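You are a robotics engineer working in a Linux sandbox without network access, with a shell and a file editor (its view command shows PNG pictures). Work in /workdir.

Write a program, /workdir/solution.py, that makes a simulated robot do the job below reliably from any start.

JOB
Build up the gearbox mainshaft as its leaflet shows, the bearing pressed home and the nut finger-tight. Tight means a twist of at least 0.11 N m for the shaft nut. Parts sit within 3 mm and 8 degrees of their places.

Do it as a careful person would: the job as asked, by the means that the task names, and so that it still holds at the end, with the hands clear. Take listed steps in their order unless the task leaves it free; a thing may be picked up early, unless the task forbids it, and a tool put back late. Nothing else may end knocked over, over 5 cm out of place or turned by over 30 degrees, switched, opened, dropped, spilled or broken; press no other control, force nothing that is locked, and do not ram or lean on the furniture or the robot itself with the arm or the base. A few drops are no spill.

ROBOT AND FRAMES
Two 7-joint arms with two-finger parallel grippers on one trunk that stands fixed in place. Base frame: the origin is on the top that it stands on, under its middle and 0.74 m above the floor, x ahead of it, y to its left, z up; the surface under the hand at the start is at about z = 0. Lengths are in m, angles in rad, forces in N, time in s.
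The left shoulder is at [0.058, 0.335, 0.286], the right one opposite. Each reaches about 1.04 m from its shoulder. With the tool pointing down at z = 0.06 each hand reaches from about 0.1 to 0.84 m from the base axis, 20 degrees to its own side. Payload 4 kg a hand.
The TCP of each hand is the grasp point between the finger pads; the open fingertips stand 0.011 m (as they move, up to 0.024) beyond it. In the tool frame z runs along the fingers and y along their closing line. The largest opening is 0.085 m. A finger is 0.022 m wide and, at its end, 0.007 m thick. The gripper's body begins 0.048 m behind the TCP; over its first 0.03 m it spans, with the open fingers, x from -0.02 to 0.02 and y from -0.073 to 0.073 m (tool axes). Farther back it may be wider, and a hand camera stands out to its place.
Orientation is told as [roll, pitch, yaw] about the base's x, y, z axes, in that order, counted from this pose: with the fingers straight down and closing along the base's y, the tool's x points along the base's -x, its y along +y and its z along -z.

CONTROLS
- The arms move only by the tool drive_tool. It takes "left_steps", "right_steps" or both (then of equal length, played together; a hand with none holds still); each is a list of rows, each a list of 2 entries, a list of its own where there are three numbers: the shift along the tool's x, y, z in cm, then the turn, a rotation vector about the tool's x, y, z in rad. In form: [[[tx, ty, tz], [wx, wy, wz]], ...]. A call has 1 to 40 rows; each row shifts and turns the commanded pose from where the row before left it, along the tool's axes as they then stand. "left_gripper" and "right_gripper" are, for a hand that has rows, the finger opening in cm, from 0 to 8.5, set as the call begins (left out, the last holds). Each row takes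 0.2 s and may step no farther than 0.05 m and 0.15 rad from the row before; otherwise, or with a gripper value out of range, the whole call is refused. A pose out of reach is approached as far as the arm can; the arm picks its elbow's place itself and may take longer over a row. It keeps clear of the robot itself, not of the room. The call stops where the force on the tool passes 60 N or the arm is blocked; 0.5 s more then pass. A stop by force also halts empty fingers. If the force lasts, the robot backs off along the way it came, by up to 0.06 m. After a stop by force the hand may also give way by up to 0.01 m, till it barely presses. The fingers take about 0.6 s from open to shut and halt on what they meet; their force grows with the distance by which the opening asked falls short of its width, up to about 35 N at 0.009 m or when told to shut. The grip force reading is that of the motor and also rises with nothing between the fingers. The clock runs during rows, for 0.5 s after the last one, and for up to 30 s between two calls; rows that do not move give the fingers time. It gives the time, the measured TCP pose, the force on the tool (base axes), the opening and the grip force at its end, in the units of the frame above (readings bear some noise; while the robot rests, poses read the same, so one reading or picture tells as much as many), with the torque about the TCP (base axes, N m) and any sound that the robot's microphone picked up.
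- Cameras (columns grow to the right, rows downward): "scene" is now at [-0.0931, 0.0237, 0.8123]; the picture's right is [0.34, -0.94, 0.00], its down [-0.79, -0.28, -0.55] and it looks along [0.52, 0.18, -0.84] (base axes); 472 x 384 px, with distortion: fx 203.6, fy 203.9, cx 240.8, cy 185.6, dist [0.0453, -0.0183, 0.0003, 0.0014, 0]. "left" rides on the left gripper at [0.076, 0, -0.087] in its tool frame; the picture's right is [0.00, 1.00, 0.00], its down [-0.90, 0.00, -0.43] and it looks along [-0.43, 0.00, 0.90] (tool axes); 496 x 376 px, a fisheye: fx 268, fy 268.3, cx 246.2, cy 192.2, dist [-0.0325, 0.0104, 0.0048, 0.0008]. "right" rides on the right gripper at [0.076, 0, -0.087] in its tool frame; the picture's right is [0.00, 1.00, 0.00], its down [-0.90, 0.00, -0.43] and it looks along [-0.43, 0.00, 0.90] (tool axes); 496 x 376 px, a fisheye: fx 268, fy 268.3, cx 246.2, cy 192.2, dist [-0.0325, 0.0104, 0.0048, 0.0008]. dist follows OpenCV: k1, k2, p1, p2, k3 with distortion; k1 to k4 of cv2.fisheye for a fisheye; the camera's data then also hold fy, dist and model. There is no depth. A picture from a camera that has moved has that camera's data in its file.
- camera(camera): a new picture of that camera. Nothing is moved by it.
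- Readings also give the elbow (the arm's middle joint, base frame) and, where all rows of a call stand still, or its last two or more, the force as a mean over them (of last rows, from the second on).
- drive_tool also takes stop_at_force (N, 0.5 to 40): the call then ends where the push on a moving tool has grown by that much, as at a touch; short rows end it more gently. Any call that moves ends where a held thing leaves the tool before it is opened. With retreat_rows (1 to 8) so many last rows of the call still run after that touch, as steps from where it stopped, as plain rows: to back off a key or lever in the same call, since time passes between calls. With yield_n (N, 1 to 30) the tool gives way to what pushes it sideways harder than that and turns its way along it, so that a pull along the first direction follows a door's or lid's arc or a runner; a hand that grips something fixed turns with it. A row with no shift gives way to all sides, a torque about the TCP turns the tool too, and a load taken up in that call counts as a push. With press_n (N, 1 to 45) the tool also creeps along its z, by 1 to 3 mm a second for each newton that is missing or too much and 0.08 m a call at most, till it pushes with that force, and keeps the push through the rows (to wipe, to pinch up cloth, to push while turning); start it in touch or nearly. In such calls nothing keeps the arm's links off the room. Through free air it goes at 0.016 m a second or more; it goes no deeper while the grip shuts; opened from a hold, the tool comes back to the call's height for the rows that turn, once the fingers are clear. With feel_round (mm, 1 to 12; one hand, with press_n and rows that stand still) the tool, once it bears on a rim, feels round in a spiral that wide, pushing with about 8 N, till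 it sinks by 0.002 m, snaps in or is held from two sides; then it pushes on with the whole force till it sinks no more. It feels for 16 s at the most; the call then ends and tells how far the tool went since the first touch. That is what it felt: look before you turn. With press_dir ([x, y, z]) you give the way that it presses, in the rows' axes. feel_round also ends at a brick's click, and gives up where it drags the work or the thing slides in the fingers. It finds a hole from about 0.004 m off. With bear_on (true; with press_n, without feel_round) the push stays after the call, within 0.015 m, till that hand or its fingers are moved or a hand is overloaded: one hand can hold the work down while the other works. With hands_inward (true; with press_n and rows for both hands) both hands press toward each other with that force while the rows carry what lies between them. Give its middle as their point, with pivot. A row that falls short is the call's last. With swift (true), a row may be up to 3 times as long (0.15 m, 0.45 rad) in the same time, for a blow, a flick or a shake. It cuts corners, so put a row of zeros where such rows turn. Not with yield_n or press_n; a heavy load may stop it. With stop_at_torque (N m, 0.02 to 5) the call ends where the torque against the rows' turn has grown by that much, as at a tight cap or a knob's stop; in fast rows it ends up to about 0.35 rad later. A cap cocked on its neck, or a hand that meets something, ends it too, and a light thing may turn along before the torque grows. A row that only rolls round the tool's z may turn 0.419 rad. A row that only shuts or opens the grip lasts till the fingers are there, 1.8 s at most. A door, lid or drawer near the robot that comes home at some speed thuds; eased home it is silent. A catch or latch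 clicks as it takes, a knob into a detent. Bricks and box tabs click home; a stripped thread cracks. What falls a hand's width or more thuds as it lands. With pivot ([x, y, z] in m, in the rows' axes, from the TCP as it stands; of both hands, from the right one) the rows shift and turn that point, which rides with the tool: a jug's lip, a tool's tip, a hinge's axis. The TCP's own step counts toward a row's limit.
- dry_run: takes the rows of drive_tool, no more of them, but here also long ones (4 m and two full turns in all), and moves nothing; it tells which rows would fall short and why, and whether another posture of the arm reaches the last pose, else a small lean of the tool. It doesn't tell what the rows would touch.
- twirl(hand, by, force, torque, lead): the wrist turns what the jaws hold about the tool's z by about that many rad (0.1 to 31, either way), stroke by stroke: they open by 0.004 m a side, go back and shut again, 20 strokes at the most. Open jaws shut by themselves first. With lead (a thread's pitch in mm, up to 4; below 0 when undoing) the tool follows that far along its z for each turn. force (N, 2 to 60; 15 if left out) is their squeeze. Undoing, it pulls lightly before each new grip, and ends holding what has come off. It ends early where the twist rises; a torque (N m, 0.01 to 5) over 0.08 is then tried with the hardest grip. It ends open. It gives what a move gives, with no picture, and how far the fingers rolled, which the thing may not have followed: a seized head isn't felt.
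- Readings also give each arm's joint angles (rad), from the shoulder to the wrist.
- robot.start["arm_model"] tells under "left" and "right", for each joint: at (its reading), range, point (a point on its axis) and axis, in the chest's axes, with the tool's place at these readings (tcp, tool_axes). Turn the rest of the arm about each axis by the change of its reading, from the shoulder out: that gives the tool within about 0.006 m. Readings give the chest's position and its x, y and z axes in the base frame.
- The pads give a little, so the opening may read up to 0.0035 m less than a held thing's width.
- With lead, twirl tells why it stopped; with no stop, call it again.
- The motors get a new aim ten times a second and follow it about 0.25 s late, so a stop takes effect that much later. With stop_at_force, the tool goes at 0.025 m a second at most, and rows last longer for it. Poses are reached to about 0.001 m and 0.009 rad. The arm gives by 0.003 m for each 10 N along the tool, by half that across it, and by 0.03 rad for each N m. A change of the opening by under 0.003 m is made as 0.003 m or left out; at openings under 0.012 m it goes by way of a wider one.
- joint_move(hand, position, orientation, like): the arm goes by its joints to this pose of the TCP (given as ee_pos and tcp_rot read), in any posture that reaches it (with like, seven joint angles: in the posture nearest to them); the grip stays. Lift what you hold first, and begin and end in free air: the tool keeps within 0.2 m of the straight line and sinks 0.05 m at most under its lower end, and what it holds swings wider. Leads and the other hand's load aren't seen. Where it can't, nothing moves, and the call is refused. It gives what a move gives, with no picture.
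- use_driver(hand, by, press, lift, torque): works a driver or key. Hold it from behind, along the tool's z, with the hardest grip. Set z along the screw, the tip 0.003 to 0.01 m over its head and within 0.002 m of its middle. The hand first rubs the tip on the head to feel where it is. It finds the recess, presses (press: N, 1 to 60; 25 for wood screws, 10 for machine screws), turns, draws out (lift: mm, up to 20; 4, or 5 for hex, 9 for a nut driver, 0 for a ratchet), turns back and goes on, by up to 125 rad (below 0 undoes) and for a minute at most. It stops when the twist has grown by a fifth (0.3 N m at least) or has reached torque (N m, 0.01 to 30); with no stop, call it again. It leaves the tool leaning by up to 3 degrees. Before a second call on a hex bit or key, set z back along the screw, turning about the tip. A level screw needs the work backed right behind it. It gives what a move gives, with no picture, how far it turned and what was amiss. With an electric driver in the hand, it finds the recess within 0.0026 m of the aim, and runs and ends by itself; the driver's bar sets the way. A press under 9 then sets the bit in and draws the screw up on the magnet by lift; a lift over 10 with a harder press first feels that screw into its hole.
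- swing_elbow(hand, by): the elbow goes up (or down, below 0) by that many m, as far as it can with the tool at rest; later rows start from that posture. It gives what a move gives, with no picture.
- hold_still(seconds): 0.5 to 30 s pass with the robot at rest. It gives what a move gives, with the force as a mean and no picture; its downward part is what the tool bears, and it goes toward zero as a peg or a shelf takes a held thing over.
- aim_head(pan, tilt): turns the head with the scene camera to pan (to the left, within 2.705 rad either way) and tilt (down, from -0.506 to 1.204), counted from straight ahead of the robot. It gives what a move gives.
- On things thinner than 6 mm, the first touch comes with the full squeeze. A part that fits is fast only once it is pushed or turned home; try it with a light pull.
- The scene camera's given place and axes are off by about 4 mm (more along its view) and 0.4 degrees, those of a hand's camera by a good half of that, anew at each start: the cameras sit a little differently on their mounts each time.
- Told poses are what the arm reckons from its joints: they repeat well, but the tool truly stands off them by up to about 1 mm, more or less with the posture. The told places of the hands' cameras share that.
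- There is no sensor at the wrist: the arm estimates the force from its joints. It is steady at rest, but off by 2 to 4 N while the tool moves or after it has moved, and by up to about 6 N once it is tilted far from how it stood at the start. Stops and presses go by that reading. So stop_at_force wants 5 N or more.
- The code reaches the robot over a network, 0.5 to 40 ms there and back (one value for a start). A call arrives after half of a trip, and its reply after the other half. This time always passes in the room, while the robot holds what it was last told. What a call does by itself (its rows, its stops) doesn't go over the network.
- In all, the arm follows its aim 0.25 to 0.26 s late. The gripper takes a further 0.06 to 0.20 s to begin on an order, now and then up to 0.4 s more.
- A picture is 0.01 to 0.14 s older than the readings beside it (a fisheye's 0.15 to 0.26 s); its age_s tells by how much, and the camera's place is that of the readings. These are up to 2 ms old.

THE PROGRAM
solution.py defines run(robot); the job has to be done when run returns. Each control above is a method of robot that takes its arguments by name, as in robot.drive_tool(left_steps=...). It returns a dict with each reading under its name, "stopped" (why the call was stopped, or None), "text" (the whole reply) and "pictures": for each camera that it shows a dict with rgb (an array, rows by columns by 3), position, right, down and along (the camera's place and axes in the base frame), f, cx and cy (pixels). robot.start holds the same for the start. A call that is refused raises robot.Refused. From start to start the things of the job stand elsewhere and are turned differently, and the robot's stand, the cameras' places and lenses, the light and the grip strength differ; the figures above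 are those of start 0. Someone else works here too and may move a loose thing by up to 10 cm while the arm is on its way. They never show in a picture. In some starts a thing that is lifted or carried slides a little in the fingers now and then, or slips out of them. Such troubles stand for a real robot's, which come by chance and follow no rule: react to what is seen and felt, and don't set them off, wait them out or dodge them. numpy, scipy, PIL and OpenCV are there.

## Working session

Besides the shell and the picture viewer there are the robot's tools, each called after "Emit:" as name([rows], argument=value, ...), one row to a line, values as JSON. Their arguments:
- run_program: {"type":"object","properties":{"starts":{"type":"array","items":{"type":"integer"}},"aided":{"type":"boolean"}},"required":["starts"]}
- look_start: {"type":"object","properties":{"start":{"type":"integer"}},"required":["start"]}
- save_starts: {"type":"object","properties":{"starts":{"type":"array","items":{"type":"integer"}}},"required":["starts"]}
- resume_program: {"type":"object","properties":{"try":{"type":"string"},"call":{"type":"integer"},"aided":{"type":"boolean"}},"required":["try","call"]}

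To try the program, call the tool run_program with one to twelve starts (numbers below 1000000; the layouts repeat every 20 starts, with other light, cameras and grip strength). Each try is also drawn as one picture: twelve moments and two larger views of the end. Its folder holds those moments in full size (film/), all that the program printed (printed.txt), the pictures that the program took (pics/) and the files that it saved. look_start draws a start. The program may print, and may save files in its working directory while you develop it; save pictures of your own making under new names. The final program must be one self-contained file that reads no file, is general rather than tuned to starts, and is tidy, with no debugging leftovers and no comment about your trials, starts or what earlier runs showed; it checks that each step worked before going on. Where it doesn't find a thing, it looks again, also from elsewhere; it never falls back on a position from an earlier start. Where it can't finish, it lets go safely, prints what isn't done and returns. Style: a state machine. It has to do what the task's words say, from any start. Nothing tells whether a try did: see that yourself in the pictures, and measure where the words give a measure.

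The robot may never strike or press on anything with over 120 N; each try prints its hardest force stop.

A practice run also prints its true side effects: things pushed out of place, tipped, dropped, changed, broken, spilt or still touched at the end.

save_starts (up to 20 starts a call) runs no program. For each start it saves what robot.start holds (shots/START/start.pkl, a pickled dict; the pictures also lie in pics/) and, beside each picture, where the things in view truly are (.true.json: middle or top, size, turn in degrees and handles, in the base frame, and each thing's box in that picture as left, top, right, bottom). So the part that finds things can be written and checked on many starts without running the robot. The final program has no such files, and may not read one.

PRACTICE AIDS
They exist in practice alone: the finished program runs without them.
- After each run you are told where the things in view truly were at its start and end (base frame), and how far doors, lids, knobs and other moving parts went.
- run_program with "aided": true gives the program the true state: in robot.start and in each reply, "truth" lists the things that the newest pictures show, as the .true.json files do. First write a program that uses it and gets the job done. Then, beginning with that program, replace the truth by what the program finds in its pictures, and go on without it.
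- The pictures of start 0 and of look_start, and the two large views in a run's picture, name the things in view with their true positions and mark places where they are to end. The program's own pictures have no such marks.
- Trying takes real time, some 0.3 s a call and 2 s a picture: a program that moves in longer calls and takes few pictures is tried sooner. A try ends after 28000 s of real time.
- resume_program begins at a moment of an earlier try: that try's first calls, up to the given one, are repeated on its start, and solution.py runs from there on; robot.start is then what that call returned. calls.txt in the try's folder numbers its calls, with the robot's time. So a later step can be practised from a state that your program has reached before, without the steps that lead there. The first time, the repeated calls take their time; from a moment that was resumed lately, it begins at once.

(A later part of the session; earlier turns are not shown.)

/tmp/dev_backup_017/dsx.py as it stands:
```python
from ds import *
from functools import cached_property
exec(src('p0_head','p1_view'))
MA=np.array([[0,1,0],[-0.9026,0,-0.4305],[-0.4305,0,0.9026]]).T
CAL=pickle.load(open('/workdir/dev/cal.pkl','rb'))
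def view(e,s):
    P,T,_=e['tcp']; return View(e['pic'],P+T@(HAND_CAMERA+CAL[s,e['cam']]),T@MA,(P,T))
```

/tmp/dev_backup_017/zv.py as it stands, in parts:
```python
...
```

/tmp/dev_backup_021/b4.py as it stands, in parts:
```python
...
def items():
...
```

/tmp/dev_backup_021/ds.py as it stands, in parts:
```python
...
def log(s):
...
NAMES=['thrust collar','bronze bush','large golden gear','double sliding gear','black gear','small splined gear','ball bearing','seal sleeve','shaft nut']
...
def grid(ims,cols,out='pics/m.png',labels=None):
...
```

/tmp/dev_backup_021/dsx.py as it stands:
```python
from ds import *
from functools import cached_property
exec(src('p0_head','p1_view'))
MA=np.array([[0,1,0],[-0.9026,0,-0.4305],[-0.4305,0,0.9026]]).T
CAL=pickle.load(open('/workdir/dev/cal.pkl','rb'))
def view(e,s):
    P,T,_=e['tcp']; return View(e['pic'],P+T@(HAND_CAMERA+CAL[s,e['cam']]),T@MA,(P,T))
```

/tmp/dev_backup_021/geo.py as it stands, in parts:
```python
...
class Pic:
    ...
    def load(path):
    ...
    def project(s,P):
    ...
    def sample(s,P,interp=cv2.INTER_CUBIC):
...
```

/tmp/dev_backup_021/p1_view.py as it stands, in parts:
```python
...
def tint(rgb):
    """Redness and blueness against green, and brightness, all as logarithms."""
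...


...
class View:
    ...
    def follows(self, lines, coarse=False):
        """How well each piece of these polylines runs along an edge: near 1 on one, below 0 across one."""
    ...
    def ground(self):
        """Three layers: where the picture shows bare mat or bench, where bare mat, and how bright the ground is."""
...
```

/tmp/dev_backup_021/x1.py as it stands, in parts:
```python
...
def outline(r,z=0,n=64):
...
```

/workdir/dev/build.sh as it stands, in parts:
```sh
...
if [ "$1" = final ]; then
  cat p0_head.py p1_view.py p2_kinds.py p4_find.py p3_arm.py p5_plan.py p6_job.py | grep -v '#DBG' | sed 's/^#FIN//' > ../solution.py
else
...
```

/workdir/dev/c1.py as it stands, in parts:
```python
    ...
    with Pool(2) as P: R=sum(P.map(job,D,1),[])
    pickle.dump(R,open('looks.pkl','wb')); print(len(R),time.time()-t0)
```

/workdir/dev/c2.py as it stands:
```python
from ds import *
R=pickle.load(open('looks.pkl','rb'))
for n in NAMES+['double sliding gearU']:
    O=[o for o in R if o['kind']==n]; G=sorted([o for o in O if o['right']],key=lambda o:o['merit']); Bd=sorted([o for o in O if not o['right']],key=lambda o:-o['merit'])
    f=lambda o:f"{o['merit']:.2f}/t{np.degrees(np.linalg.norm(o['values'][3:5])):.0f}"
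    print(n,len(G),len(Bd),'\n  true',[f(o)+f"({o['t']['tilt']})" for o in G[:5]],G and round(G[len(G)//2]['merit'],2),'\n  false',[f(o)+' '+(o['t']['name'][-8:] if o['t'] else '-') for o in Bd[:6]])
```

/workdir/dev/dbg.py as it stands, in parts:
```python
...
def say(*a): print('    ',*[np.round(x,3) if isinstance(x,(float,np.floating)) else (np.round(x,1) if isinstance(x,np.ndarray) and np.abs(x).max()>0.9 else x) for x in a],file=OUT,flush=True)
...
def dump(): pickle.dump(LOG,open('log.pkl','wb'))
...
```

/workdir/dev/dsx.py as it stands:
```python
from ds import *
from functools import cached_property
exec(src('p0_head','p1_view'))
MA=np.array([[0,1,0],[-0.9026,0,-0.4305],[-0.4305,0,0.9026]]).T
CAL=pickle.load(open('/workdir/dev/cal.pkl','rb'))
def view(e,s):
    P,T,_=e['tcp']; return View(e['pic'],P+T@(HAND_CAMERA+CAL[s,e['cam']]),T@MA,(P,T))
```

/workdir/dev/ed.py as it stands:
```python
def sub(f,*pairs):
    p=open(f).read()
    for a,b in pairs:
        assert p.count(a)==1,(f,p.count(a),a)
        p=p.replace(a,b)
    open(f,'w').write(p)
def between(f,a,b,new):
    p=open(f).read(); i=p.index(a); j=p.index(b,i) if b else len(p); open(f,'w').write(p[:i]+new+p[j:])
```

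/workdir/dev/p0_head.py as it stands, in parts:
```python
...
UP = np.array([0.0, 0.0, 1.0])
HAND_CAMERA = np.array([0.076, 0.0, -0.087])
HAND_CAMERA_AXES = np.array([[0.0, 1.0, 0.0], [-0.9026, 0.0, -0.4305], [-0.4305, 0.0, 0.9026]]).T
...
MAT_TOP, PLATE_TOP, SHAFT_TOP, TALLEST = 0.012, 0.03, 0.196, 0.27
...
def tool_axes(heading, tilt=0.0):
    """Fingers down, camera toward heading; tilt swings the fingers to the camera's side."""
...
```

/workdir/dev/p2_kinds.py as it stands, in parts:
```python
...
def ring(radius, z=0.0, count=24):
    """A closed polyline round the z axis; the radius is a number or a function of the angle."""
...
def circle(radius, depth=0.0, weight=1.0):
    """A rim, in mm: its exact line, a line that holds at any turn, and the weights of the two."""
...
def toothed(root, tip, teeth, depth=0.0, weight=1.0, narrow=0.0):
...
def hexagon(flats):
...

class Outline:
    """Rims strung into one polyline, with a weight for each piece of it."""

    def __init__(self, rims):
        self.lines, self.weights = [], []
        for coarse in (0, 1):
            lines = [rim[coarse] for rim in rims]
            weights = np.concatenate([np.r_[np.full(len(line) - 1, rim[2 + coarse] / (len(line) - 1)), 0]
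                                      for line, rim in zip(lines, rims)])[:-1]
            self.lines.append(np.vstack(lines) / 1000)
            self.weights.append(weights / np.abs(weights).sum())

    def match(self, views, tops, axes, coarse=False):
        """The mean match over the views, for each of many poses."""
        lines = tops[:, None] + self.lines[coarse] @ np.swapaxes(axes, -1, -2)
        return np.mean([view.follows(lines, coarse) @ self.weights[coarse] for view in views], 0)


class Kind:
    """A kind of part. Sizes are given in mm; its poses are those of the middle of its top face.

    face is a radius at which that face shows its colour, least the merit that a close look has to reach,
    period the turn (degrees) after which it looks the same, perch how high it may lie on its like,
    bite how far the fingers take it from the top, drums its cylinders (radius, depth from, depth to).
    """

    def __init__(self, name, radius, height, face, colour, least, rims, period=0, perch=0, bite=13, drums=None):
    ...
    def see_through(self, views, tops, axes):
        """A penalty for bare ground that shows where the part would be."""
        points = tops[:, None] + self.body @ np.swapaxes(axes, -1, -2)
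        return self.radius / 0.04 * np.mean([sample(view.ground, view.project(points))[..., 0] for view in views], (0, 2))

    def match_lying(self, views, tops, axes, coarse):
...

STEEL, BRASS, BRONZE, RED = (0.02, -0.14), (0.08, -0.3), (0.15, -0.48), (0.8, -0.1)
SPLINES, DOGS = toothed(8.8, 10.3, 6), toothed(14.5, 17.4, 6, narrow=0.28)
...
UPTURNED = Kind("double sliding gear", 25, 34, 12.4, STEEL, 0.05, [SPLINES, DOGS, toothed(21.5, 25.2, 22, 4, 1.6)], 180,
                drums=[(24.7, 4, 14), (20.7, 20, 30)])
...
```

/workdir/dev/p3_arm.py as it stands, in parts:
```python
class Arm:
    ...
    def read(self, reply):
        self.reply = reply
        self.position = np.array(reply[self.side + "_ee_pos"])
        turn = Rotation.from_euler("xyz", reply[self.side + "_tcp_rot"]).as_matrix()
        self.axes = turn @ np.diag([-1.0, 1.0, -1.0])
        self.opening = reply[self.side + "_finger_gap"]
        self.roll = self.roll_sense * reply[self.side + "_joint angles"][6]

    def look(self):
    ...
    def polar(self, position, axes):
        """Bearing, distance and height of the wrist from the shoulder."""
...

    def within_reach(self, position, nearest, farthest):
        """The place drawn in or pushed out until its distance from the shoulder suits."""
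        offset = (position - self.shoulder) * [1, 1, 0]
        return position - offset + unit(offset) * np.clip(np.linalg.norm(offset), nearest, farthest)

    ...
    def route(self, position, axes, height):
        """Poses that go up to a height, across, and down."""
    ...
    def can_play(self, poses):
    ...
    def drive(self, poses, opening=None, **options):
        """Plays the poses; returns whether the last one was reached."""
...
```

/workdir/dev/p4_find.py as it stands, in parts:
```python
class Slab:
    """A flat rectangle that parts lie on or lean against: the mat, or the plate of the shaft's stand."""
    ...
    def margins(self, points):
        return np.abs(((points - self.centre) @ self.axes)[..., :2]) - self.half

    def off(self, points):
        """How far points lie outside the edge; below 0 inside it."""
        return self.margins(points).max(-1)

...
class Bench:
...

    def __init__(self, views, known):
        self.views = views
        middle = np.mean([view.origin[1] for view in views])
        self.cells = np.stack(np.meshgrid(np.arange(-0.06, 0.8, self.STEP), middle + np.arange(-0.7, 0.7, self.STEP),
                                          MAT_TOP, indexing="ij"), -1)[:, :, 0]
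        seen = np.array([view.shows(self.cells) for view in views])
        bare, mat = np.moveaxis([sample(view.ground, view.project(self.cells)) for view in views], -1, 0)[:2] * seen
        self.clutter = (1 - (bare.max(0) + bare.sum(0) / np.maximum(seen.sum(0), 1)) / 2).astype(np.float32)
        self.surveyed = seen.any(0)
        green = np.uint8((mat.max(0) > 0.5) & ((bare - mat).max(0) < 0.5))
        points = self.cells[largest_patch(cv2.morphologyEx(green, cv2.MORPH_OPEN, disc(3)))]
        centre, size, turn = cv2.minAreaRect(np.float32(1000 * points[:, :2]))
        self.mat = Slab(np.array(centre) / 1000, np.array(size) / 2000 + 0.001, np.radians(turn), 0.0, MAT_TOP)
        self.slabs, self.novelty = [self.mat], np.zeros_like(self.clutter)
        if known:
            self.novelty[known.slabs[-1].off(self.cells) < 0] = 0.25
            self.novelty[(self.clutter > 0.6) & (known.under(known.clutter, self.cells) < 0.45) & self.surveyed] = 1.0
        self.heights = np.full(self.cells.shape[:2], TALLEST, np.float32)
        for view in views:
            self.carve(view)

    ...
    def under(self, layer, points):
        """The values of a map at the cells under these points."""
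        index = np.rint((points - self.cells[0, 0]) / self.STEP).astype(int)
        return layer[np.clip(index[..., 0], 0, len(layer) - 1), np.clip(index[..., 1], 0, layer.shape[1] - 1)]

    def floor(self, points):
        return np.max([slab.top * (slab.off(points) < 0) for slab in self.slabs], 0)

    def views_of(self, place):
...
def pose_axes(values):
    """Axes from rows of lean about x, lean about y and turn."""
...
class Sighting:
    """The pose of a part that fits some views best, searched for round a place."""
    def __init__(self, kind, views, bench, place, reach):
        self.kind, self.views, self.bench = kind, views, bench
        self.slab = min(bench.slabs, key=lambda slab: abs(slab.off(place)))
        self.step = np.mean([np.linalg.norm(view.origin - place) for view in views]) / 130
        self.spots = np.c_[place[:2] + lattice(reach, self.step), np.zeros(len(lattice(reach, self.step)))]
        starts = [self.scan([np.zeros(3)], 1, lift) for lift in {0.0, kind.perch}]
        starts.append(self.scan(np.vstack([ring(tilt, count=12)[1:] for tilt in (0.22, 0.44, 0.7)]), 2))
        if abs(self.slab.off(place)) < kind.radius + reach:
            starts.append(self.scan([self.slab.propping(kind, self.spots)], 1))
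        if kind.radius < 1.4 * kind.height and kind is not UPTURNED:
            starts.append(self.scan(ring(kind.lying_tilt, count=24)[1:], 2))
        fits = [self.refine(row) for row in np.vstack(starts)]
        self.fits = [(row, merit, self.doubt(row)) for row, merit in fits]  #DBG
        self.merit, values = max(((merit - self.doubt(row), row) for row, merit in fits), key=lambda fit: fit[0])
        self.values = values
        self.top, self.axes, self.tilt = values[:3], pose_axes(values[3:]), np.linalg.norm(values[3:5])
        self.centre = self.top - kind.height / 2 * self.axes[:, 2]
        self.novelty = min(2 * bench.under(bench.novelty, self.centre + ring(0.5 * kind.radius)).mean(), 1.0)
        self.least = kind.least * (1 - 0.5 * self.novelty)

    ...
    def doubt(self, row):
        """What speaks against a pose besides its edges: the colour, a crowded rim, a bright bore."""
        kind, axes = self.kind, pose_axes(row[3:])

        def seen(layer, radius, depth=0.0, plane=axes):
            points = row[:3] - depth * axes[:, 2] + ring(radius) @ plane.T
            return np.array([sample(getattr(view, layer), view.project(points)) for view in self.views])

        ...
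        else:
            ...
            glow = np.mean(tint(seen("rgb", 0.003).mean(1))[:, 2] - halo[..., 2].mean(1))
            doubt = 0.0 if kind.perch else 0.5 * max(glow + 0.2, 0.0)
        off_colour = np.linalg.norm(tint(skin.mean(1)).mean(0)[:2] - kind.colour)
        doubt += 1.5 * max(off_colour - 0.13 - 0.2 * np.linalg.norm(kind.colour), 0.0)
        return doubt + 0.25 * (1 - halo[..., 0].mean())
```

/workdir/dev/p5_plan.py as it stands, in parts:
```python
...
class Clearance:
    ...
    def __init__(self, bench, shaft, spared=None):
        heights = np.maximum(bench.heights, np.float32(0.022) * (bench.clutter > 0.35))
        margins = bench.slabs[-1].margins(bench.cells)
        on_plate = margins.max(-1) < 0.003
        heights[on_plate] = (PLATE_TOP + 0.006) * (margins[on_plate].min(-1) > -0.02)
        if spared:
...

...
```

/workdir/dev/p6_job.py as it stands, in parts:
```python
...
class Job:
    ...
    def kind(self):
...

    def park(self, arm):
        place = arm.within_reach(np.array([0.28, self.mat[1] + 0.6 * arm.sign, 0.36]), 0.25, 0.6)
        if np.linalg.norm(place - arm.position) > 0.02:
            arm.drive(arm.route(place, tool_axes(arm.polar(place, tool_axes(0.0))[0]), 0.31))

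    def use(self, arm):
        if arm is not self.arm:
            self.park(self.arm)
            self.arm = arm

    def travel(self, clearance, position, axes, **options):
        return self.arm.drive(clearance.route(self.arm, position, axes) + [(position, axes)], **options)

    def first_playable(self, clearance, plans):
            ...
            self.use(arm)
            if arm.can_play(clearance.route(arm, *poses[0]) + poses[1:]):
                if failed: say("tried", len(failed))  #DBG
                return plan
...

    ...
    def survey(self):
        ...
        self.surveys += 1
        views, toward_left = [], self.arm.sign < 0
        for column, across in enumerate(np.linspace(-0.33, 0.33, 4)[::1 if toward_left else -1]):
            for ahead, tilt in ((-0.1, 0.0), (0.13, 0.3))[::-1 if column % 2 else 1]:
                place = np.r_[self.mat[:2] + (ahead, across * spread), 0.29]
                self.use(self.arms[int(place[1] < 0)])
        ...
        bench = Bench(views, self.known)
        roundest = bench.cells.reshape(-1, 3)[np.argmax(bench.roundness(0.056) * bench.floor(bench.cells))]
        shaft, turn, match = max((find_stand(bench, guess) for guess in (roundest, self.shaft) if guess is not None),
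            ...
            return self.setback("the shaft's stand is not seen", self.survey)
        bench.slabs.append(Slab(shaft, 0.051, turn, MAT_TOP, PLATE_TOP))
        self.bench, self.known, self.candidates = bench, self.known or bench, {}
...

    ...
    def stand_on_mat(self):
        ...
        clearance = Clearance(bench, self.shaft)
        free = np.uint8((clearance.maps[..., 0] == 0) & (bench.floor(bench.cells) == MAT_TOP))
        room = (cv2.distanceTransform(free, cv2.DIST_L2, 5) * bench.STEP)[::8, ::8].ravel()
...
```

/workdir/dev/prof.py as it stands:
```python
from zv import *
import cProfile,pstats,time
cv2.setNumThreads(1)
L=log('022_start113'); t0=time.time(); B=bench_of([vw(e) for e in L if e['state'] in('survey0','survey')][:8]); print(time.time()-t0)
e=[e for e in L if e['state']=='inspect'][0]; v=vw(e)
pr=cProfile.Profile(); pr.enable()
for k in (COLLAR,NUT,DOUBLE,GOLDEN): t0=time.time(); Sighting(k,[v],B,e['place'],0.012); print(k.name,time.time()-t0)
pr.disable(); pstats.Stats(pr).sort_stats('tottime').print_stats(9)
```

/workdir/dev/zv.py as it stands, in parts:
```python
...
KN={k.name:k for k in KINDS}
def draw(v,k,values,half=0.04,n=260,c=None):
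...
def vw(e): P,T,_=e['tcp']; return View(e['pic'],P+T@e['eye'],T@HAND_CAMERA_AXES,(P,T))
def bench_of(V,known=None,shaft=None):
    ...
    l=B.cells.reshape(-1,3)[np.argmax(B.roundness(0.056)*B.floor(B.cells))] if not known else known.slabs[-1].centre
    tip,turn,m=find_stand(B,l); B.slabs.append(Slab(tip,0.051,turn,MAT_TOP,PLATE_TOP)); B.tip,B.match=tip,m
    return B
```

```bash
cd /workdir/dev; export OMP_NUM_THREADS=1 OPENBLAS_NUM_THREADS=1; ps aux | grep -c "c1.py"; pkill -f c1.py; python3 - <<'E'
from ed import *
sub('p4_find.py',("""        return np.abs(((points - self.centre) @ self.axes)[..., :2]) - self.half
""","""        return np.moveaxis(np.abs((points - self.centre) @ self.axes[:, :2]) - self.half, -1, 0)
"""),("self.margins(points).max(-1)","np.maximum(*self.margins(points))"),
("""        return np.max([slab.top * (slab.off(points) < 0) for slab in self.slabs], 0)
""","""        return self.under(self.floors, points)

    def add_plate(self, shaft, turn):
        self.plate = Slab(shaft, 0.051, turn, MAT_TOP, PLATE_TOP)
        self.floors[self.plate.off(self.cells) < 0] = PLATE_TOP
"""),
("        self.slabs, self.novelty = [self.mat], np.zeros_like(self.clutter)\n","        self.floors, self.novelty = MAT_TOP * (self.mat.off(self.cells) < 0), np.zeros_like(self.clutter)\n"),
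("def __init__(self, views, known):\n        self.views = views","def __init__(self, views, known):\n        self.views, self.plate = views, None"),
("known.slabs[-1]","known.plate"),("min(bench.slabs, key","min(bench.mat, bench.plate, key"),
("""        index = np.rint((points - self.cells[0, 0]) / self.STEP).astype(int)
        return layer[np.clip(index[..., 0], 0, len(layer) - 1), np.clip(index[..., 1], 0, layer.shape[1] - 1)]
""","""        row, column = (np.clip((points[..., i] - self.cells[0, 0, i]) / self.STEP + 0.5, 0, layer.shape[i] - 1) for i in (0, 1))
        return layer[row.astype(int), column.astype(int)]
"""))
sub('p5_plan.py',("bench.slabs[-1].margins","bench.plate.margins"),("margins.max(-1) < 0.003","margins.max(0) < 0.003"),("margins[on_plate].min(-1)","margins.min(0)[on_plate]"))
sub('p6_job.py',("bench.slabs.append(Slab(shaft, 0.051, turn, MAT_TOP, PLATE_TOP))","bench.add_plate(shaft, turn)"),("* bench.floor(bench.cells))]","* bench.floors)]"),("bench.floor(bench.cells) == MAT_TOP","bench.floors == MAT_TOP"))
sub('zv.py',("B.slabs.append(Slab(tip,0.051,turn,MAT_TOP,PLATE_TOP))","B.add_plate(tip,turn)"),("known.slabs[-1]","known.plate"))
E
python3 prof.py | head -5; (python3 c1.py 022 019 > /tmp/c1.out 2>&1 &) ; python3 - <<'E'
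import glob,re,collections
C=collections.Counter()
for f in sorted(glob.glob('/workdir/runs/022*/dry.txt')):
    for l in open(f):
        m=re.search(r"\[(.*?)\] h=.*?'(\w+) hand.*\(row \d+: (.*?)(\(|;|\))",l)
        if not m: C['other',l[60:200]]+=1; continue
        p=[round(float(x)*20)/20 for x in m.group(1).split()[:2]]
        C[f[19:27],m.group(2),m.group(3),'another' in l,tuple(p)]+=1
for k,v in C.items():
    if v>2: print(k,v)
import pickle
S=pickle.load(open(glob.glob('/workdir/shots/*/start.pkl')[0],'rb')); print({k:S['arm_model'][k]['range'] for k in('left','right')})
E
```

```text
1
6.839334964752197
thrust collar 0.6783692836761475
shaft nut 1.0749876499176025
double sliding gear 1.6773545742034912
large golden gear 0.917280912399292
('tart101/', 'left', 'joint 1 at its end ', True, (0.3, 0.7)) 34
('tart101/', 'left', 'joint 1, 6 at its end ', True, (0.3, 0.7)) 25
('tart101/', 'left', 'joint 6 at its end ', True, (0.4, 0.6)) 3
('tart106/', 'right', 'the arm would meet the other arm', True, (0.2, 0.3)) 4
('tart112/', 'left', 'joint 1 at its end ', True, (0.5, 0.65)) 5
('tart112/', 'left', 'joint 1 at its end ', True, (0.5, 0.6)) 4
('tart112/', 'left', 'joint 1 at its end ', True, (0.4, 0.65)) 6
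('tart112/', 'left', 'joint 1 at its end ', True, (0.45, 0.6)) 5
('tart112/', 'right', 'the arm would meet the other arm', False, (0.2, 0.25)) 4
('tart112/', 'left', 'joint 1 at its end ', True, (0.3, 0.7)) 16
('tart112/', 'left', 'joint 1 at its end ', True, (0.25, 0.75)) 5
('tart112/', 'left', 'joint 1 at its end ', True, (0.2, 0.7)) 12
('tart112/', 'left', 'joint 1 at its end ', True, (0.25, 0.65)) 14
('tart112/', 'left', 'joint 1 at its end ', True, (0.25, 0.6)) 3
('tart112/', 'left', 'joint 1 at its end ', True, (0.35, 0.65)) 9
('tart112/', 'left', 'joint 1 at its end ', True, (0.3, 0.6)) 4
('tart112/', 'left', 'joint 1 at its end ', True, (0.25, 0.7)) 6
('tart112/', 'right', 'the arm would meet the other arm', True, (0.25, 0.2)) 3
('tart112/', 'right', 'the arm would meet the other arm', False, (0.25, 0.2)) 3
('tart115/', 'left', 'the arm would meet the other arm', True, (0.25, 0.0)) 3
('tart116/', 'right', 'the arm would meet the other arm', False, (0.15, 0.3)) 6
('tart117/', 'left', 'joint 1 at its end ', True, (0.2, 0.35)) 3
('tart117/', 'right', 'the arm would meet the other arm', False, (0.2, 0.35)) 4
('tart119/', 'right', 'joint 6 at its end ', False, (0.05, 0.0)) 3
{'left': [[-3.05433, 3.05433], [-2.19911, 2.19911], [-3.05433, 3.05433], [0.03491, 2.53073], [-3.05433, 3.05433], [-2.04204, 2.04204], [-3.05433, 3.05433]], 'right': [[-3.05433, 3.05433], [-2.19911, 2.19911], [-3.05433, 3.05433], [0.03491, 2.53073], [-3.05433, 3.05433], [-2.04204, 2.04204], [-3.05433, 3.05433]]}
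```

```bash
cd /workdir/dev; python3 - <<'E'
from ed import *
sub('p3_arm.py',("""        self.roll = self.roll_sense * reply[self.side + "_joint angles"][6]
""","""        self.joints = reply[self.side + "_joint angles"]
        self.roll = self.roll_sense * self.joints[6]
"""),("""    def within_reach(""","""    def wound_up(self):
        \"\"\"Whether the joints of the shoulder have turned far against each other.\"\"\"
        return abs(self.joints[0] + self.sign * self.polar(self.position, self.axes)[0]) > 1.3

    def unwind(self, position, axes):
        \"\"\"Goes by the joints to a pose, in the plain posture with the elbow up.\"\"\"
        plain = [-self.sign * self.polar(position, axes)[0], 0.4, 0.0, 1.4, 0.0, 1.35, 0.0]
        orientation = Rotation.from_matrix(axes @ TOOL_AT_REST).as_euler("xyz")
        self.read(self.robot.joint_move(hand=self.side, position=position.tolist(), orientation=orientation.tolist(), like=plain))

    def within_reach("""),
("turn @ np.diag([-1.0, 1.0, -1.0])","turn @ TOOL_AT_REST"))
sub('p0_head.py',("HAND_CAMERA = ","TOOL_AT_REST = np.diag([-1.0, 1.0, -1.0])\nHAND_CAMERA = "))
between('p6_job.py','    def park(self','    def use(','''    def park(self, arm):
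        """Takes an arm out of the way, and into a plain posture."""
        place = arm.within_reach(np.array([0.28, self.mat[1] + 0.6 * arm.sign, 0.38]), 0.33, 0.56)
        axes = tool_axes(arm.polar(place, tool_axes(0.0))[0])
        if np.linalg.norm(place - arm.position) > 0.02:
            arm.drive(arm.route(place, axes, 0.33))
        if arm.wound_up() and arm.position[2] > 0.3:
            say("unwind", arm.side, arm.position, arm.joints)  #DBG
            arm.unwind(place, axes)
            say("unwound", arm.position, arm.joints, arm.reply["stopped"])  #DBG

''')
sub('p6_job.py',("""            if arm.can_play(clearance.route(arm, *poses[0]) + poses[1:]):
""","""            playable = arm.can_play(clearance.route(arm, *poses[0]) + poses[1:])
            if not playable and arm.wound_up():
                self.park(arm)
                playable = arm.can_play(clearance.route(arm, *poses[0]) + poses[1:])
            if playable:
"""),("""        views, toward_left = [], self.arm.sign < 0
""","""        views, toward_left = [], self.arm.sign < 0
        if self.arm.wound_up():
            self.park(self.arm)
"""))
E
sleep 420; cat /tmp/c1.out
```

```text
(no output)
```

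```bash
cd /workdir/dev; for i in $(seq 55); do [ -s /tmp/c1.out ] && break; sleep 10; done; cat /tmp/c1.out; python3 c2.py
```

```text
1689 558.8213911056519
thrust collar 73 172 
  true ['0.48/t0(0)', '0.50/t25(14)', '0.53/t0(0)', '0.54/t0(0)', '0.58/t0(0)'] 0.71 
  false ['0.46/t0 nze bush', '0.41/t0 nze bush', '0.41/t0 nze bush', '0.41/t0 nze bush', '0.40/t0 nze bush', '0.38/t0 nze bush']
bronze bush 41 159 
  true ['0.36/t0(0)', '0.51/t0(0)', '0.55/t0(0)', '0.57/t0(0)', '0.57/t28(30)'] 0.64 
  false ['0.40/t0 haft nut', '0.39/t0 l sleeve', '0.33/t0 l sleeve', '0.32/t0 l sleeve', '0.26/t0 haft nut', '0.24/t21 l sleeve']
large golden gear 17 60 
  true ['0.06/t11(17)', '0.24/t16(11)', '0.28/t43(0)', '0.28/t0(0)', '0.38/t0(0)'] 0.49 
  false ['0.22/t0 sh plate', '0.19/t0 sh plate', '0.19/t0 sh plate', '0.17/t0 sh plate', '0.15/t0 sh plate', '0.15/t0 sh plate']
double sliding gear 22 94 
  true ['0.19/t20(26)', '0.25/t14(14)', '0.33/t20(13)', '0.33/t0(0)', '0.34/t0(0)'] 0.45 
  false ['0.26/t24 ack gear', '0.26/t0 ack gear', '0.23/t0 ack gear', '0.23/t0 ack gear', '0.22/t0 ack gear', '0.21/t0 ack gear']
black gear 18 95 
  true ['0.43/t0(0)', '0.44/t19(17)', '0.51/t0(0)', '0.51/t0(0)', '0.52/t0(0)'] 0.59 
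  false ['0.30/t0 den gear', '0.29/t0 den gear', '0.29/t30 den gear', '0.25/t20 den gear', '0.25/t20 den gear', '0.25/t0 den gear']
small splined gear 22 250 
  true ['0.54/t0(0)', '0.66/t0(0)', '0.66/t0(0)', '0.68/t0(0)', '0.69/t0(0)'] 0.76 
  false ['0.29/t98  bearing', '0.28/t89  bearing', '0.27/t86  bearing', '0.26/t0 t collar', '0.26/t89 -', '0.25/t89 -']
ball bearing 19 142 
  true ['0.53/t0(0)', '0.60/t15(20)', '0.63/t19(23)', '0.63/t22(25)', '0.66/t0(0)'] 0.69 
  false ['0.01/t0 -', '-0.00/t0 -', '-0.01/t0 -', '-0.01/t0 -', '-0.02/t0 -', '-0.41/t0 ack gear']
seal sleeve 18 182 
  true ['0.58/t45(44)', '0.59/t0(0)', '0.60/t0(0)', '0.61/t0(0)', '0.61/t0(0)'] 0.64 
  false ['0.52/t0 haft nut', '0.52/t16 haft nut', '0.52/t0 haft nut', '0.51/t0 haft nut', '0.48/t0 haft nut', '0.48/t0 haft nut']
shaft nut 20 180 
  true ['0.42/t0(0)', '0.49/t0(0)', '0.50/t0(0)', '0.50/t0(0)', '0.52/t0(0)'] 0.56 
  false ['0.47/t0 nze bush', '0.44/t40 l sleeve', '0.41/t54 l sleeve', '0.41/t0 nze bush', '0.40/t0 nze bush', '0.40/t36 l sleeve']
double sliding gearU 0 105 
  true [] [] 
  false ['0.32/t0 ing gear', '0.29/t0 ing gear', '0.29/t0 ing gear', '0.28/t0 ing gear', '0.28/t0 ing gear', '0.26/t0 ack gear']
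```

```bash
cd /workdir/dev; export OMP_NUM_THREADS=1 OPENBLAS_NUM_THREADS=1; cat > c3.py <<'E'
from zv import *
import matplotlib; matplotlib.use('Agg'); import matplotlib.pyplot as plt
R=pickle.load(open('looks.pkl','rb')); KN['double sliding gearU']=UPTURNED; cur=None
for o in R:
    if o['merit']<0.05: continue
    if o['d']!=cur: L=log(o['d']); cur=o['d']; V={}
    if o['i'] not in V: V={o['i']:vw(L[o['i']])}
    v=V[o['i']]; k=KN[o['kind']]; top=o['values'][:3]; ax=pose_axes(o['values'][3:])
    o['face']=tint(sample(v.rgb,v.project(top+ring(k.face)@ax.T)).mean(0))
    m=v.ground[...,1]>0.5; o['mat']=tint(np.median(v.rgb[m],0)) if m.sum()>2000 else None
    f=v.follows(top+k.outline.lines[0]@ax.T); w=k.outline.weights[0]; cuts=np.flatnonzero(w==0)
    o['rims']=[s[(i>0):].mean() for i,s in enumerate(np.split(f,cuts))]
    o['halo']=np.maximum(*[sample(v.ground,v.project(top+ring(k.radius+0.005,-d)@ax.T)) for d in (0,k.height)])[:,0].mean()
    o['see']=k.see_through([v],top[None],ax[None])[0]
    o['crop']=draw(v,None,o['values'],0.04,120)
pickle.dump([o for o in R if 'rims' in o],open('looks2.pkl','wb'))
fig,A=plt.subplots(1,2,figsize=(14,6))
for n in NAMES:
    G=[o for o in R if o['kind']==n and o['right'] and 'rims' in o]
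    A[0].scatter(*np.array([o['face'][:2] for o in G]).T,label=n,s=14)
    A[1].scatter(*np.array([o['face'][:2]-o['mat'][:2] for o in G if o['mat'] is not None]).T,s=14)
A[0].legend(); A[0].set_xlim(-.2,.5); A[1].set_xlim(0.1,0.9); plt.tight_layout(); plt.savefig('../pics/m.png',dpi=80)
E
python3 c3.py
```

```text
Traceback (most recent call last):
  File "/workdir/dev/c3.py", line 2, in <module>
    import matplotlib; matplotlib.use('Agg'); import matplotlib.pyplot as plt
    ^^^^^^^^^^^^^^^^^
ModuleNotFoundError: No module named 'matplotlib'
```

View /workdir/pics/m.png

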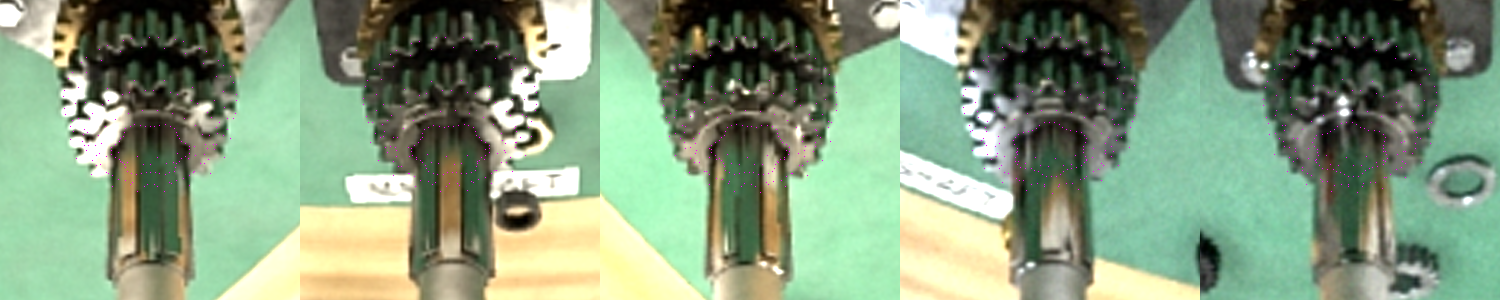

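```bash
cd /workdir/dev; export OMP_NUM_THREADS=1 OPENBLAS_NUM_THREADS=1; sed -i '/matplotlib/d;/^fig,A/,$d' c3.py; python3 c3.py; cat > c4.py <<'E'
from ds import *
np.set_printoptions(precision=2)
R=pickle.load(open('looks2.pkl','rb')); ims=[];lab=[]
for n in NAMES:
    G=sorted([o for o in R if o['kind']==n and o['right']],key=lambda o:o['merit']); B=sorted([o for o in R if o['kind']==n and not o['right']],key=lambda o:-o['merit'])
    F=np.array([o['face'] for o in G]); M=np.array([o['face']-o['mat'] for o in G if o['mat'] is not None])
    q=lambda a:' '.join('%.2f'%x for x in np.percentile(a,[0,10,50,90,100]))
    print(n[-9:],'r',q(F[:,0]),'| b',q(F[:,1]),'| rel r',q(M[:,0]),'| b',q(M[:,1]),'| L',q(M[:,2]))
    print('    true rims min',np.min([o['rims'] for o in G],0),'med',np.median([o['rims'] for o in G],0),' false',*[np.array(o['rims']) for o in B[:3]])
    for o in G[:3]+B[:3]: ims.append(o['crop']); lab.append(f"{n[-6:]} {'T' if o['right'] else 'F'} {o['merit']:.2f}")
grid(ims,12,labels=lab)
E
python3 c4.py
```

```text
st collar r -0.08 -0.03 -0.00 0.02 0.05 | b -0.11 -0.04 -0.02 -0.00 0.01 | rel r 0.26 0.30 0.32 0.34 0.35 | b 0.11 0.15 0.18 0.20 0.23 | L -0.63 0.33 0.51 0.66 0.83
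    true rims min [0.4  0.38] med [0.67 0.76]  false [0.87 0.1 ] [0.83 0.01] [0.84 0.02]
onze bush r 0.01 0.04 0.11 0.19 0.21 | b -0.66 -0.56 -0.45 -0.27 -0.24 | rel r 0.36 0.37 0.42 0.50 0.54 | b -0.46 -0.36 -0.23 -0.09 -0.05 | L -0.20 0.10 0.38 0.54 0.71
    true rims min [0.54 0.4  0.27] med [0.79 0.67 0.49]  false [0.7  0.31 0.26] [0.74 0.08 0.3 ] [0.72 0.03 0.38]
lden gear r 0.07 0.07 0.13 0.18 0.22 | b -0.46 -0.41 -0.30 -0.22 -0.20 | rel r 0.40 0.41 0.44 0.52 0.54 | b -0.24 -0.19 -0.09 -0.04 -0.02 | L -0.80 -0.66 0.10 0.26 0.30
    true rims min [0.25 0.53 0.06] med [0.47 0.62 0.64]  false [0.36 0.34 0.01] [0.35 0.21 0.02] [0.34 0.32 0.04]
ding gear r -0.02 0.00 0.02 0.10 0.12 | b -0.18 -0.15 -0.06 -0.04 -0.01 | rel r 0.30 0.33 0.35 0.42 0.43 | b 0.03 0.07 0.13 0.16 0.18 | L -0.62 -0.44 0.19 0.37 0.44
    true rims min [ 0.21  0.09 -0.09  0.07] med [0.54 0.41 0.23 0.53]  false [0.12 0.42 0.1  0.35] [0.2  0.37 0.08 0.3 ] [0.14 0.45 0.04 0.23]
lack gear r -0.02 -0.02 0.01 0.06 0.10 | b -0.14 -0.10 -0.04 -0.02 -0.01 | rel r 0.31 0.33 0.35 0.39 0.40 | b 0.10 0.11 0.15 0.18 0.18 | L -0.86 -0.79 0.09 0.24 0.53
    true rims min [0.19 0.62 0.66 0.52] med [0.33 0.77 0.8  0.69]  false [0.46 0.54 0.22 0.13] [0.55 0.65 0.29 0.15] [0.54 0.38 0.29 0.13]
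ined gear r -0.08 -0.04 -0.00 0.03 0.04 | b -0.07 -0.04 -0.01 0.01 0.02 | rel r 0.29 0.30 0.32 0.35 0.36 | b 0.14 0.15 0.17 0.20 0.21 | L 0.19 0.29 0.57 0.70 0.71
    true rims min [0.56 0.52] med [0.79 0.74]  false [-0.07  0.  ] [ 0.04 -0.03] [0.14 0.08]
l bearing r 0.55 0.56 0.69 0.86 0.95 | b -0.13 -0.12 -0.08 -0.06 -0.02 | rel r 0.85 0.89 1.01 1.21 1.27 | b 0.08 0.09 0.11 0.14 0.15 | L -0.36 -0.29 -0.08 0.05 0.08
    true rims min [0.4  0.68 0.69 0.52] med [0.75 0.74 0.74 0.68]  false
al sleeve r -0.03 -0.01 0.02 0.06 0.09 | b -0.18 -0.10 -0.05 -0.02 -0.01 | rel r 0.31 0.32 0.34 0.36 0.39 | b 0.04 0.09 0.14 0.17 0.20 | L -1.19 -0.67 -0.14 0.19 0.29
    true rims min [0.54 0.59 0.15] med [0.63 0.74 0.48]  false [0.76 0.56 0.5 ] [0.73 0.63 0.24] [0.43 0.59 0.54]
shaft nut r -0.02 0.02 0.05 0.08 0.09 | b -0.24 -0.23 -0.13 -0.10 -0.06 | rel r 0.31 0.35 0.38 0.42 0.43 | b -0.07 -0.04 0.06 0.09 0.15 | L -0.57 -0.16 0.19 0.44 0.60
    true rims min [0.46 0.45] med [0.58 0.61]  false [0.29 0.65] [0.54 0.48] [0.66 0.29]
```

View /workdir/pics/m.png

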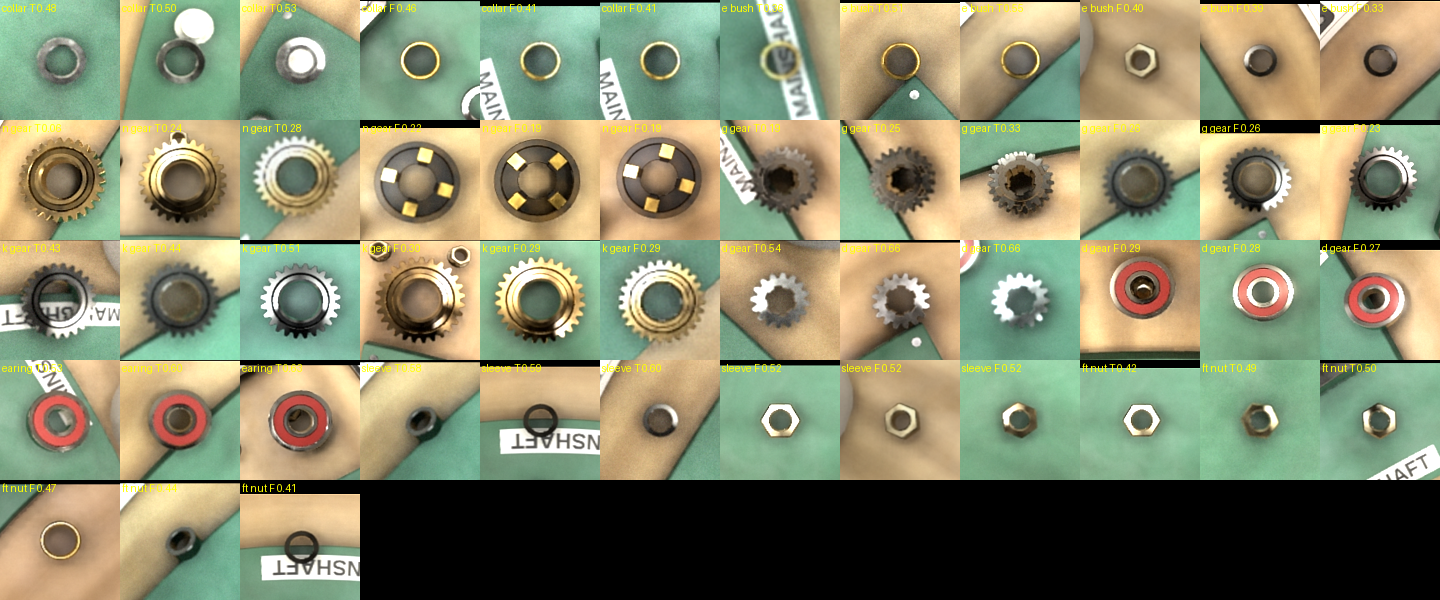

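```bash
cd /workdir/dev; export OMP_NUM_THREADS=1 OPENBLAS_NUM_THREADS=1; cat > c5.py <<'E'
from zv import *
R=[o for o in pickle.load(open('looks2.pkl','rb')) if o['right'] and o['t']['tilt']<2 and not o['values'][3:5].any()]; cur=None; P={}
rs=np.arange(4,27,0.25)
for o in R:
    if o['kind'] not in('large golden gear','black gear','shaft nut','seal sleeve','bronze bush'): continue
    if o['d']!=cur: L=log(o['d']); cur=o['d']
    v=vw(L[o['i']]); k=KN[o['kind']]; top=o['values'][:3].copy(); z=o['t']['foot_top_z'][1]; top=v.origin+(top-v.origin)*(z-v.origin[2])/(top[2]-v.origin[2])
    P.setdefault(o['kind'],[]).append([v.follows(top+ring(r/1000,0,48)).mean() for r in rs])
for n,p in P.items():
    m=np.mean(p,0); lo=np.min(p,0); print(n,len(p),[f'{rs[i]}:{m[i]:.2f}/{lo[i]:.2f}' for i in range(1,len(rs)-1) if m[i]>0.15 and m[i]>=m[i-1] and m[i]>=m[i+1]])
    if n in('shaft nut','seal sleeve'): print('   ',' '.join(f'{r}:{x:.2f}' for r,x in zip(rs[4:38:2],m[4:38:2])))
E
python3 c5.py
```

```text
bronze bush 33 ['10.75:0.75/0.53', '12.75:0.66/0.40']
large golden gear 13 ['13.25:0.45/0.26', '15.0:0.69/0.43', '17.5:0.52/0.28', '18.5:0.56/0.44', '21.5:0.61/0.43', '22.5:0.65/0.54', '25.75:0.16/0.08']
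black gear 15 ['12.25:0.22/0.07', '13.25:0.32/0.18', '15.0:0.70/0.53', '17.75:0.74/0.61', '19.25:0.78/0.64', '26.25:0.25/0.01']
seal sleeve 17 ['8.25:0.65/0.52', '11.25:0.76/0.68']
    5.0:0.03 5.5:0.00 6.0:0.00 6.5:0.04 7.0:0.13 7.5:0.39 8.0:0.64 8.5:0.57 9.0:0.13 9.5:-0.08 10.0:-0.06 10.5:0.22 11.0:0.67 11.5:0.76 12.0:0.44 12.5:0.08 13.0:0.02
shaft nut 19 ['6.25:0.57/0.42', '7.25:0.48/0.29', '10.75:0.50/0.34', '15.25:0.17/0.09']
    5.0:0.07 5.5:0.25 6.0:0.50 6.5:0.54 7.0:0.45 7.5:0.45 8.0:0.21 8.5:-0.01 9.0:-0.06 9.5:0.05 10.0:0.28 10.5:0.46 11.0:0.50 11.5:0.42 12.0:0.30 12.5:0.19 13.0:0.11
```

```bash
cd /workdir/dev; export OMP_NUM_THREADS=1 OPENBLAS_NUM_THREADS=1; cp looks.pkl looks0.pkl; python3 - <<'E'
from ed import *
between('p2_kinds.py','class Outline:','class Kind:','''class Outline:
    """Rims strung into one polyline, with a weight for each piece of it."""

    def __init__(self, rims):
        self.lines, self.weights = [], []
        self.main_rims = [rim[0] / 1000 for rim in rims if rim[2] >= 1]
        for coarse in (0, 1):
            lines = [rim[coarse] for rim in rims]
            weights = np.concatenate([np.r_[np.full(len(line) - 1, rim[2 + coarse] / (len(line) - 1)), 0]
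                                      for line, rim in zip(lines, rims)])[:-1]
            self.lines.append(np.vstack(lines) / 1000)
            self.weights.append(weights / np.abs(weights).sum())

    def match(self, views, tops, axes, coarse=False):
        """The mean match over the views, for each of many poses."""
        lines = tops[:, None] + self.lines[coarse] @ np.swapaxes(axes, -1, -2)
        return np.mean([view.follows(lines, coarse) @ self.weights[coarse] for view in views], 0)

    def unevenness(self, views, top, axes):
        """How far the match of the weakest main rim falls below that of them all."""
        matches = [np.mean([view.follows(top + rim @ axes.T) for view in views]) for rim in self.main_rims]
        return np.mean(matches) - min(matches)


''')
between('p2_kinds.py','STEEL, BRASS','KINDS = ','''STEEL, BRASS, GOLD, BRONZE, RED = (0.01, -0.05), (0.05, -0.16), (0.13, -0.32), (0.12, -0.45), (0.72, -0.08)
SPLINES, DOGS = toothed(8.8, 10.3, 6), toothed(14.5, 17.4, 6, 0, 0.8, narrow=0.28)
COLLAR = Kind("thrust collar", 16, 6, 13.5, STEEL, 0.4, [circle(10.8), circle(16)], perch=7)
BUSH = Kind("bronze bush", 13, 15, 11.7, BRONZE, 0.2, [circle(10.6), circle(12.8), circle(13, 15, 0.4)])
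GOLDEN = Kind("large golden gear", 29, 14, 20, GOLD, 0.1,
              [circle(13.3, 0, 0.3), circle(15), circle(18.3, 0, 0.3), circle(22.2, 0, 0.5), toothed(25.6, 29.5, 27)], 360 / 27)
BLACK = Kind("black gear", 26, 14, 16, STEEL, 0.3,
             [circle(13.3, 1, 0.3), circle(15), circle(17.8, 0, 0.4), circle(19.2, 0, 0.4), toothed(22.4, 26.2, 24)], 15)
DOUBLE = Kind("double sliding gear", 25, 34, 12.4, STEEL, 0.05,
              [SPLINES, DOGS, toothed(17.6, 20.8, 18, 4, 0.6), toothed(21.5, 25.2, 22, 20)], 180,
              drums=[(20.7, 4, 14), (24.7, 20, 30)])
UPTURNED = Kind("double sliding gear", 25, 34, 12.4, STEEL, 0.05, [SPLINES, DOGS, toothed(21.5, 25.2, 22, 4, 1.6)], 180,
                drums=[(24.7, 4, 14), (20.7, 20, 30)])
SMALL = Kind("small splined gear", 19, 14, 13, STEEL, 0.4, [SPLINES, toothed(15.3, 19.3, 16)], 180)
BEARING = Kind("ball bearing", 21, 11, 14.3, RED, 0.3, [circle(7.7), circle(10.9), circle(17.6), circle(21.1)])
SLEEVE = Kind("seal sleeve", 11.5, 10, 9.6, STEEL, 0.28, [circle(6, 0, -0.5), circle(8.1), circle(11.4), circle(11.5, 10, 0.4)])
NUT = Kind("shaft nut", 12, 11, 8.8, BRASS, 0.33, [circle(6.3), circle(7.3, 0, 0.3), hexagon(21.6)], 60, bite=7)
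''')
sub('p2_kinds.py',("""        return self.radius / 0.04 * np.mean([sample(view.ground, view.project(points))[..., 0] for view in views], (0, 2))
""","""        layer = int(self.colour in (GOLD, BRONZE))
        return self.radius / 0.04 * np.mean([sample(view.ground, view.project(points))[..., layer] for view in views], (0, 2))
"""),("A penalty for bare ground that shows where the part would be.","A penalty for bare ground that shows where the part would be; yellow metal may pass for the bench's wood."))
sub('p4_find.py',("""            doubt = 0.0 if kind.perch else 0.5 * max(glow + 0.2, 0.0)
""","""            doubt = 0.6 * kind.outline.unevenness(self.views, row[:3], axes) + 0.5 * max(glow + 0.2, 0.0) * (not kind.perch)
"""),("off_colour - 0.13 - 0.2 * np.linalg.norm(kind.colour)","off_colour - 0.08 - 0.25 * np.linalg.norm(kind.colour) - 0.1 * (1 - axes[2, 2])"),
("the colour, a crowded rim, a bright bore","a rim that is missing, a bright bore, the colour, a crowd"))
E
cat >> zv.py <<'E'
def cached_bench(d,L):
    f=f'/tmp/bench_{d}.pkl'
    if not os.path.exists(f):
        B=bench_of([vw(e) for e in L if e['state'] in('survey0','survey')][:8]); B.views=[]; B.cells=B.cells.astype(np.float32); pickle.dump(B,open(f,'wb'))
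    return pickle.load(open(f,'rb'))
KN['double sliding gearU']=UPTURNED
E
cat > c6.py <<'E'
from zv import *
import sys,time
from multiprocessing import Pool
cv2.setNumThreads(1)
R0=pickle.load(open('looks0.pkl','rb'))
def job(d):
    L=log(d); B=cached_bench(d,L); out=[]; cur=None
    for o in R0:
        if o['d']!=d or not(o['right'] or o['merit']>0.12): continue
        e=L[o['i']]
        if cur!=o['i']: v=vw(e); cur=o['i']
        k=KN[o['kind']]; S=Sighting(k,[v],B,e.get('place',o['c']),0.012)
        out.append(dict(o,merit=S.merit,values=S.values,c=S.centre,fits=S.fits))
    return out
if __name__=='__main__':
    t0=time.time()
    with Pool(2) as P: R=sum(P.map(job,sorted({o['d'] for o in R0}),1),[])
    pickle.dump(R,open('looks.pkl','wb')); print(len(R),time.time()-t0)
E
timeout 570 python3 c6.py; python3 c2.py
```

```text
678 225.07292366027832
thrust collar 73 95 
  true ['0.42/t0(0)', '0.45/t0(0)', '0.46/t25(14)', '0.49/t0(0)', '0.51/t0(0)'] 0.69 
  false ['0.27/t37 -', '0.26/t27 -', '0.26/t38 -', '0.26/t41 -', '0.25/t36 -', '0.25/t38 -']
bronze bush 41 10 
  true ['0.25/t0(0)', '0.44/t0(0)', '0.51/t0(0)', '0.52/t29(30)', '0.54/t0(0)'] 0.65 
  false ['0.35/t0 haft nut', '0.27/t0 haft nut', '0.26/t25 l sleeve', '0.22/t11 l sleeve', '0.19/t8 l sleeve', '0.18/t28 l sleeve']
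large golden gear 17 7 
  true ['0.46/t14(17)', '0.51/t15(11)', '0.54/t0(0)', '0.54/t10(0)', '0.54/t10(0)'] 0.6 
  false ['0.03/t0 sh plate', '0.03/t0 sh plate', '0.02/t0 sh plate', '0.02/t0 sh plate', '0.02/t26 sh plate', '0.01/t0 sh plate']
double sliding gear 22 18 
  true ['0.07/t19(26)', '0.08/t14(14)', '0.31/t0(0)', '0.32/t0(0)', '0.33/t0(0)'] 0.41 
  false ['0.23/t0 ack gear', '0.20/t0 ack gear', '0.19/t24 ack gear', '0.18/t0 ack gear', '0.18/t0 ack gear', '0.18/t0 ack gear']
black gear 18 15 
  true ['0.39/t17(17)', '0.46/t0(0)', '0.47/t19(17)', '0.57/t0(0)', '0.59/t0(0)'] 0.65 
  false ['0.12/t0 ing gear', '0.10/t30 ing gear', '0.08/t0 ing gear', '0.04/t24 den gear', '0.03/t12 ing gear', '0.02/t48 den gear']
small splined gear 22 62 
  true ['0.53/t0(0)', '0.63/t0(0)', '0.65/t0(0)', '0.67/t0(0)', '0.68/t0(0)'] 0.75 
  false ['0.28/t89  bearing', '0.28/t98  bearing', '0.26/t89 -', '0.25/t0 t collar', '0.25/t89 -', '0.25/t89 -']
ball bearing 19 0 
  true ['0.40/t0(0)', '0.53/t8(0)', '0.55/t15(20)', '0.56/t19(23)', '0.58/t0(0)'] 0.65 
  false []
seal sleeve 18 105 
  true ['0.34/t50(44)', '0.44/t0(0)', '0.47/t0(0)', '0.48/t0(0)', '0.48/t0(0)'] 0.51 
  false ['0.33/t0 haft nut', '0.33/t76 nze bush', '0.28/t70 nze bush', '0.26/t28 haft nut', '0.25/t25 haft nut', '0.24/t18 haft nut']
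shaft nut 20 90 
  true ['0.41/t0(0)', '0.46/t0(0)', '0.48/t0(0)', '0.48/t0(0)', '0.50/t0(0)'] 0.55 
  false ['0.54/t41 l sleeve', '0.38/t35 l sleeve', '0.37/t36 l sleeve', '0.35/t37 l sleeve', '0.33/t35 l sleeve', '0.32/t36 l sleeve']
double sliding gearU 0 26 
  true [] [] 
  false ['0.20/t35 ack gear', '0.14/t0 ing gear', '0.12/t0 ing gear', '0.12/t0 ack gear', '0.12/t0 ing gear', '0.12/t0 ack gear']
```

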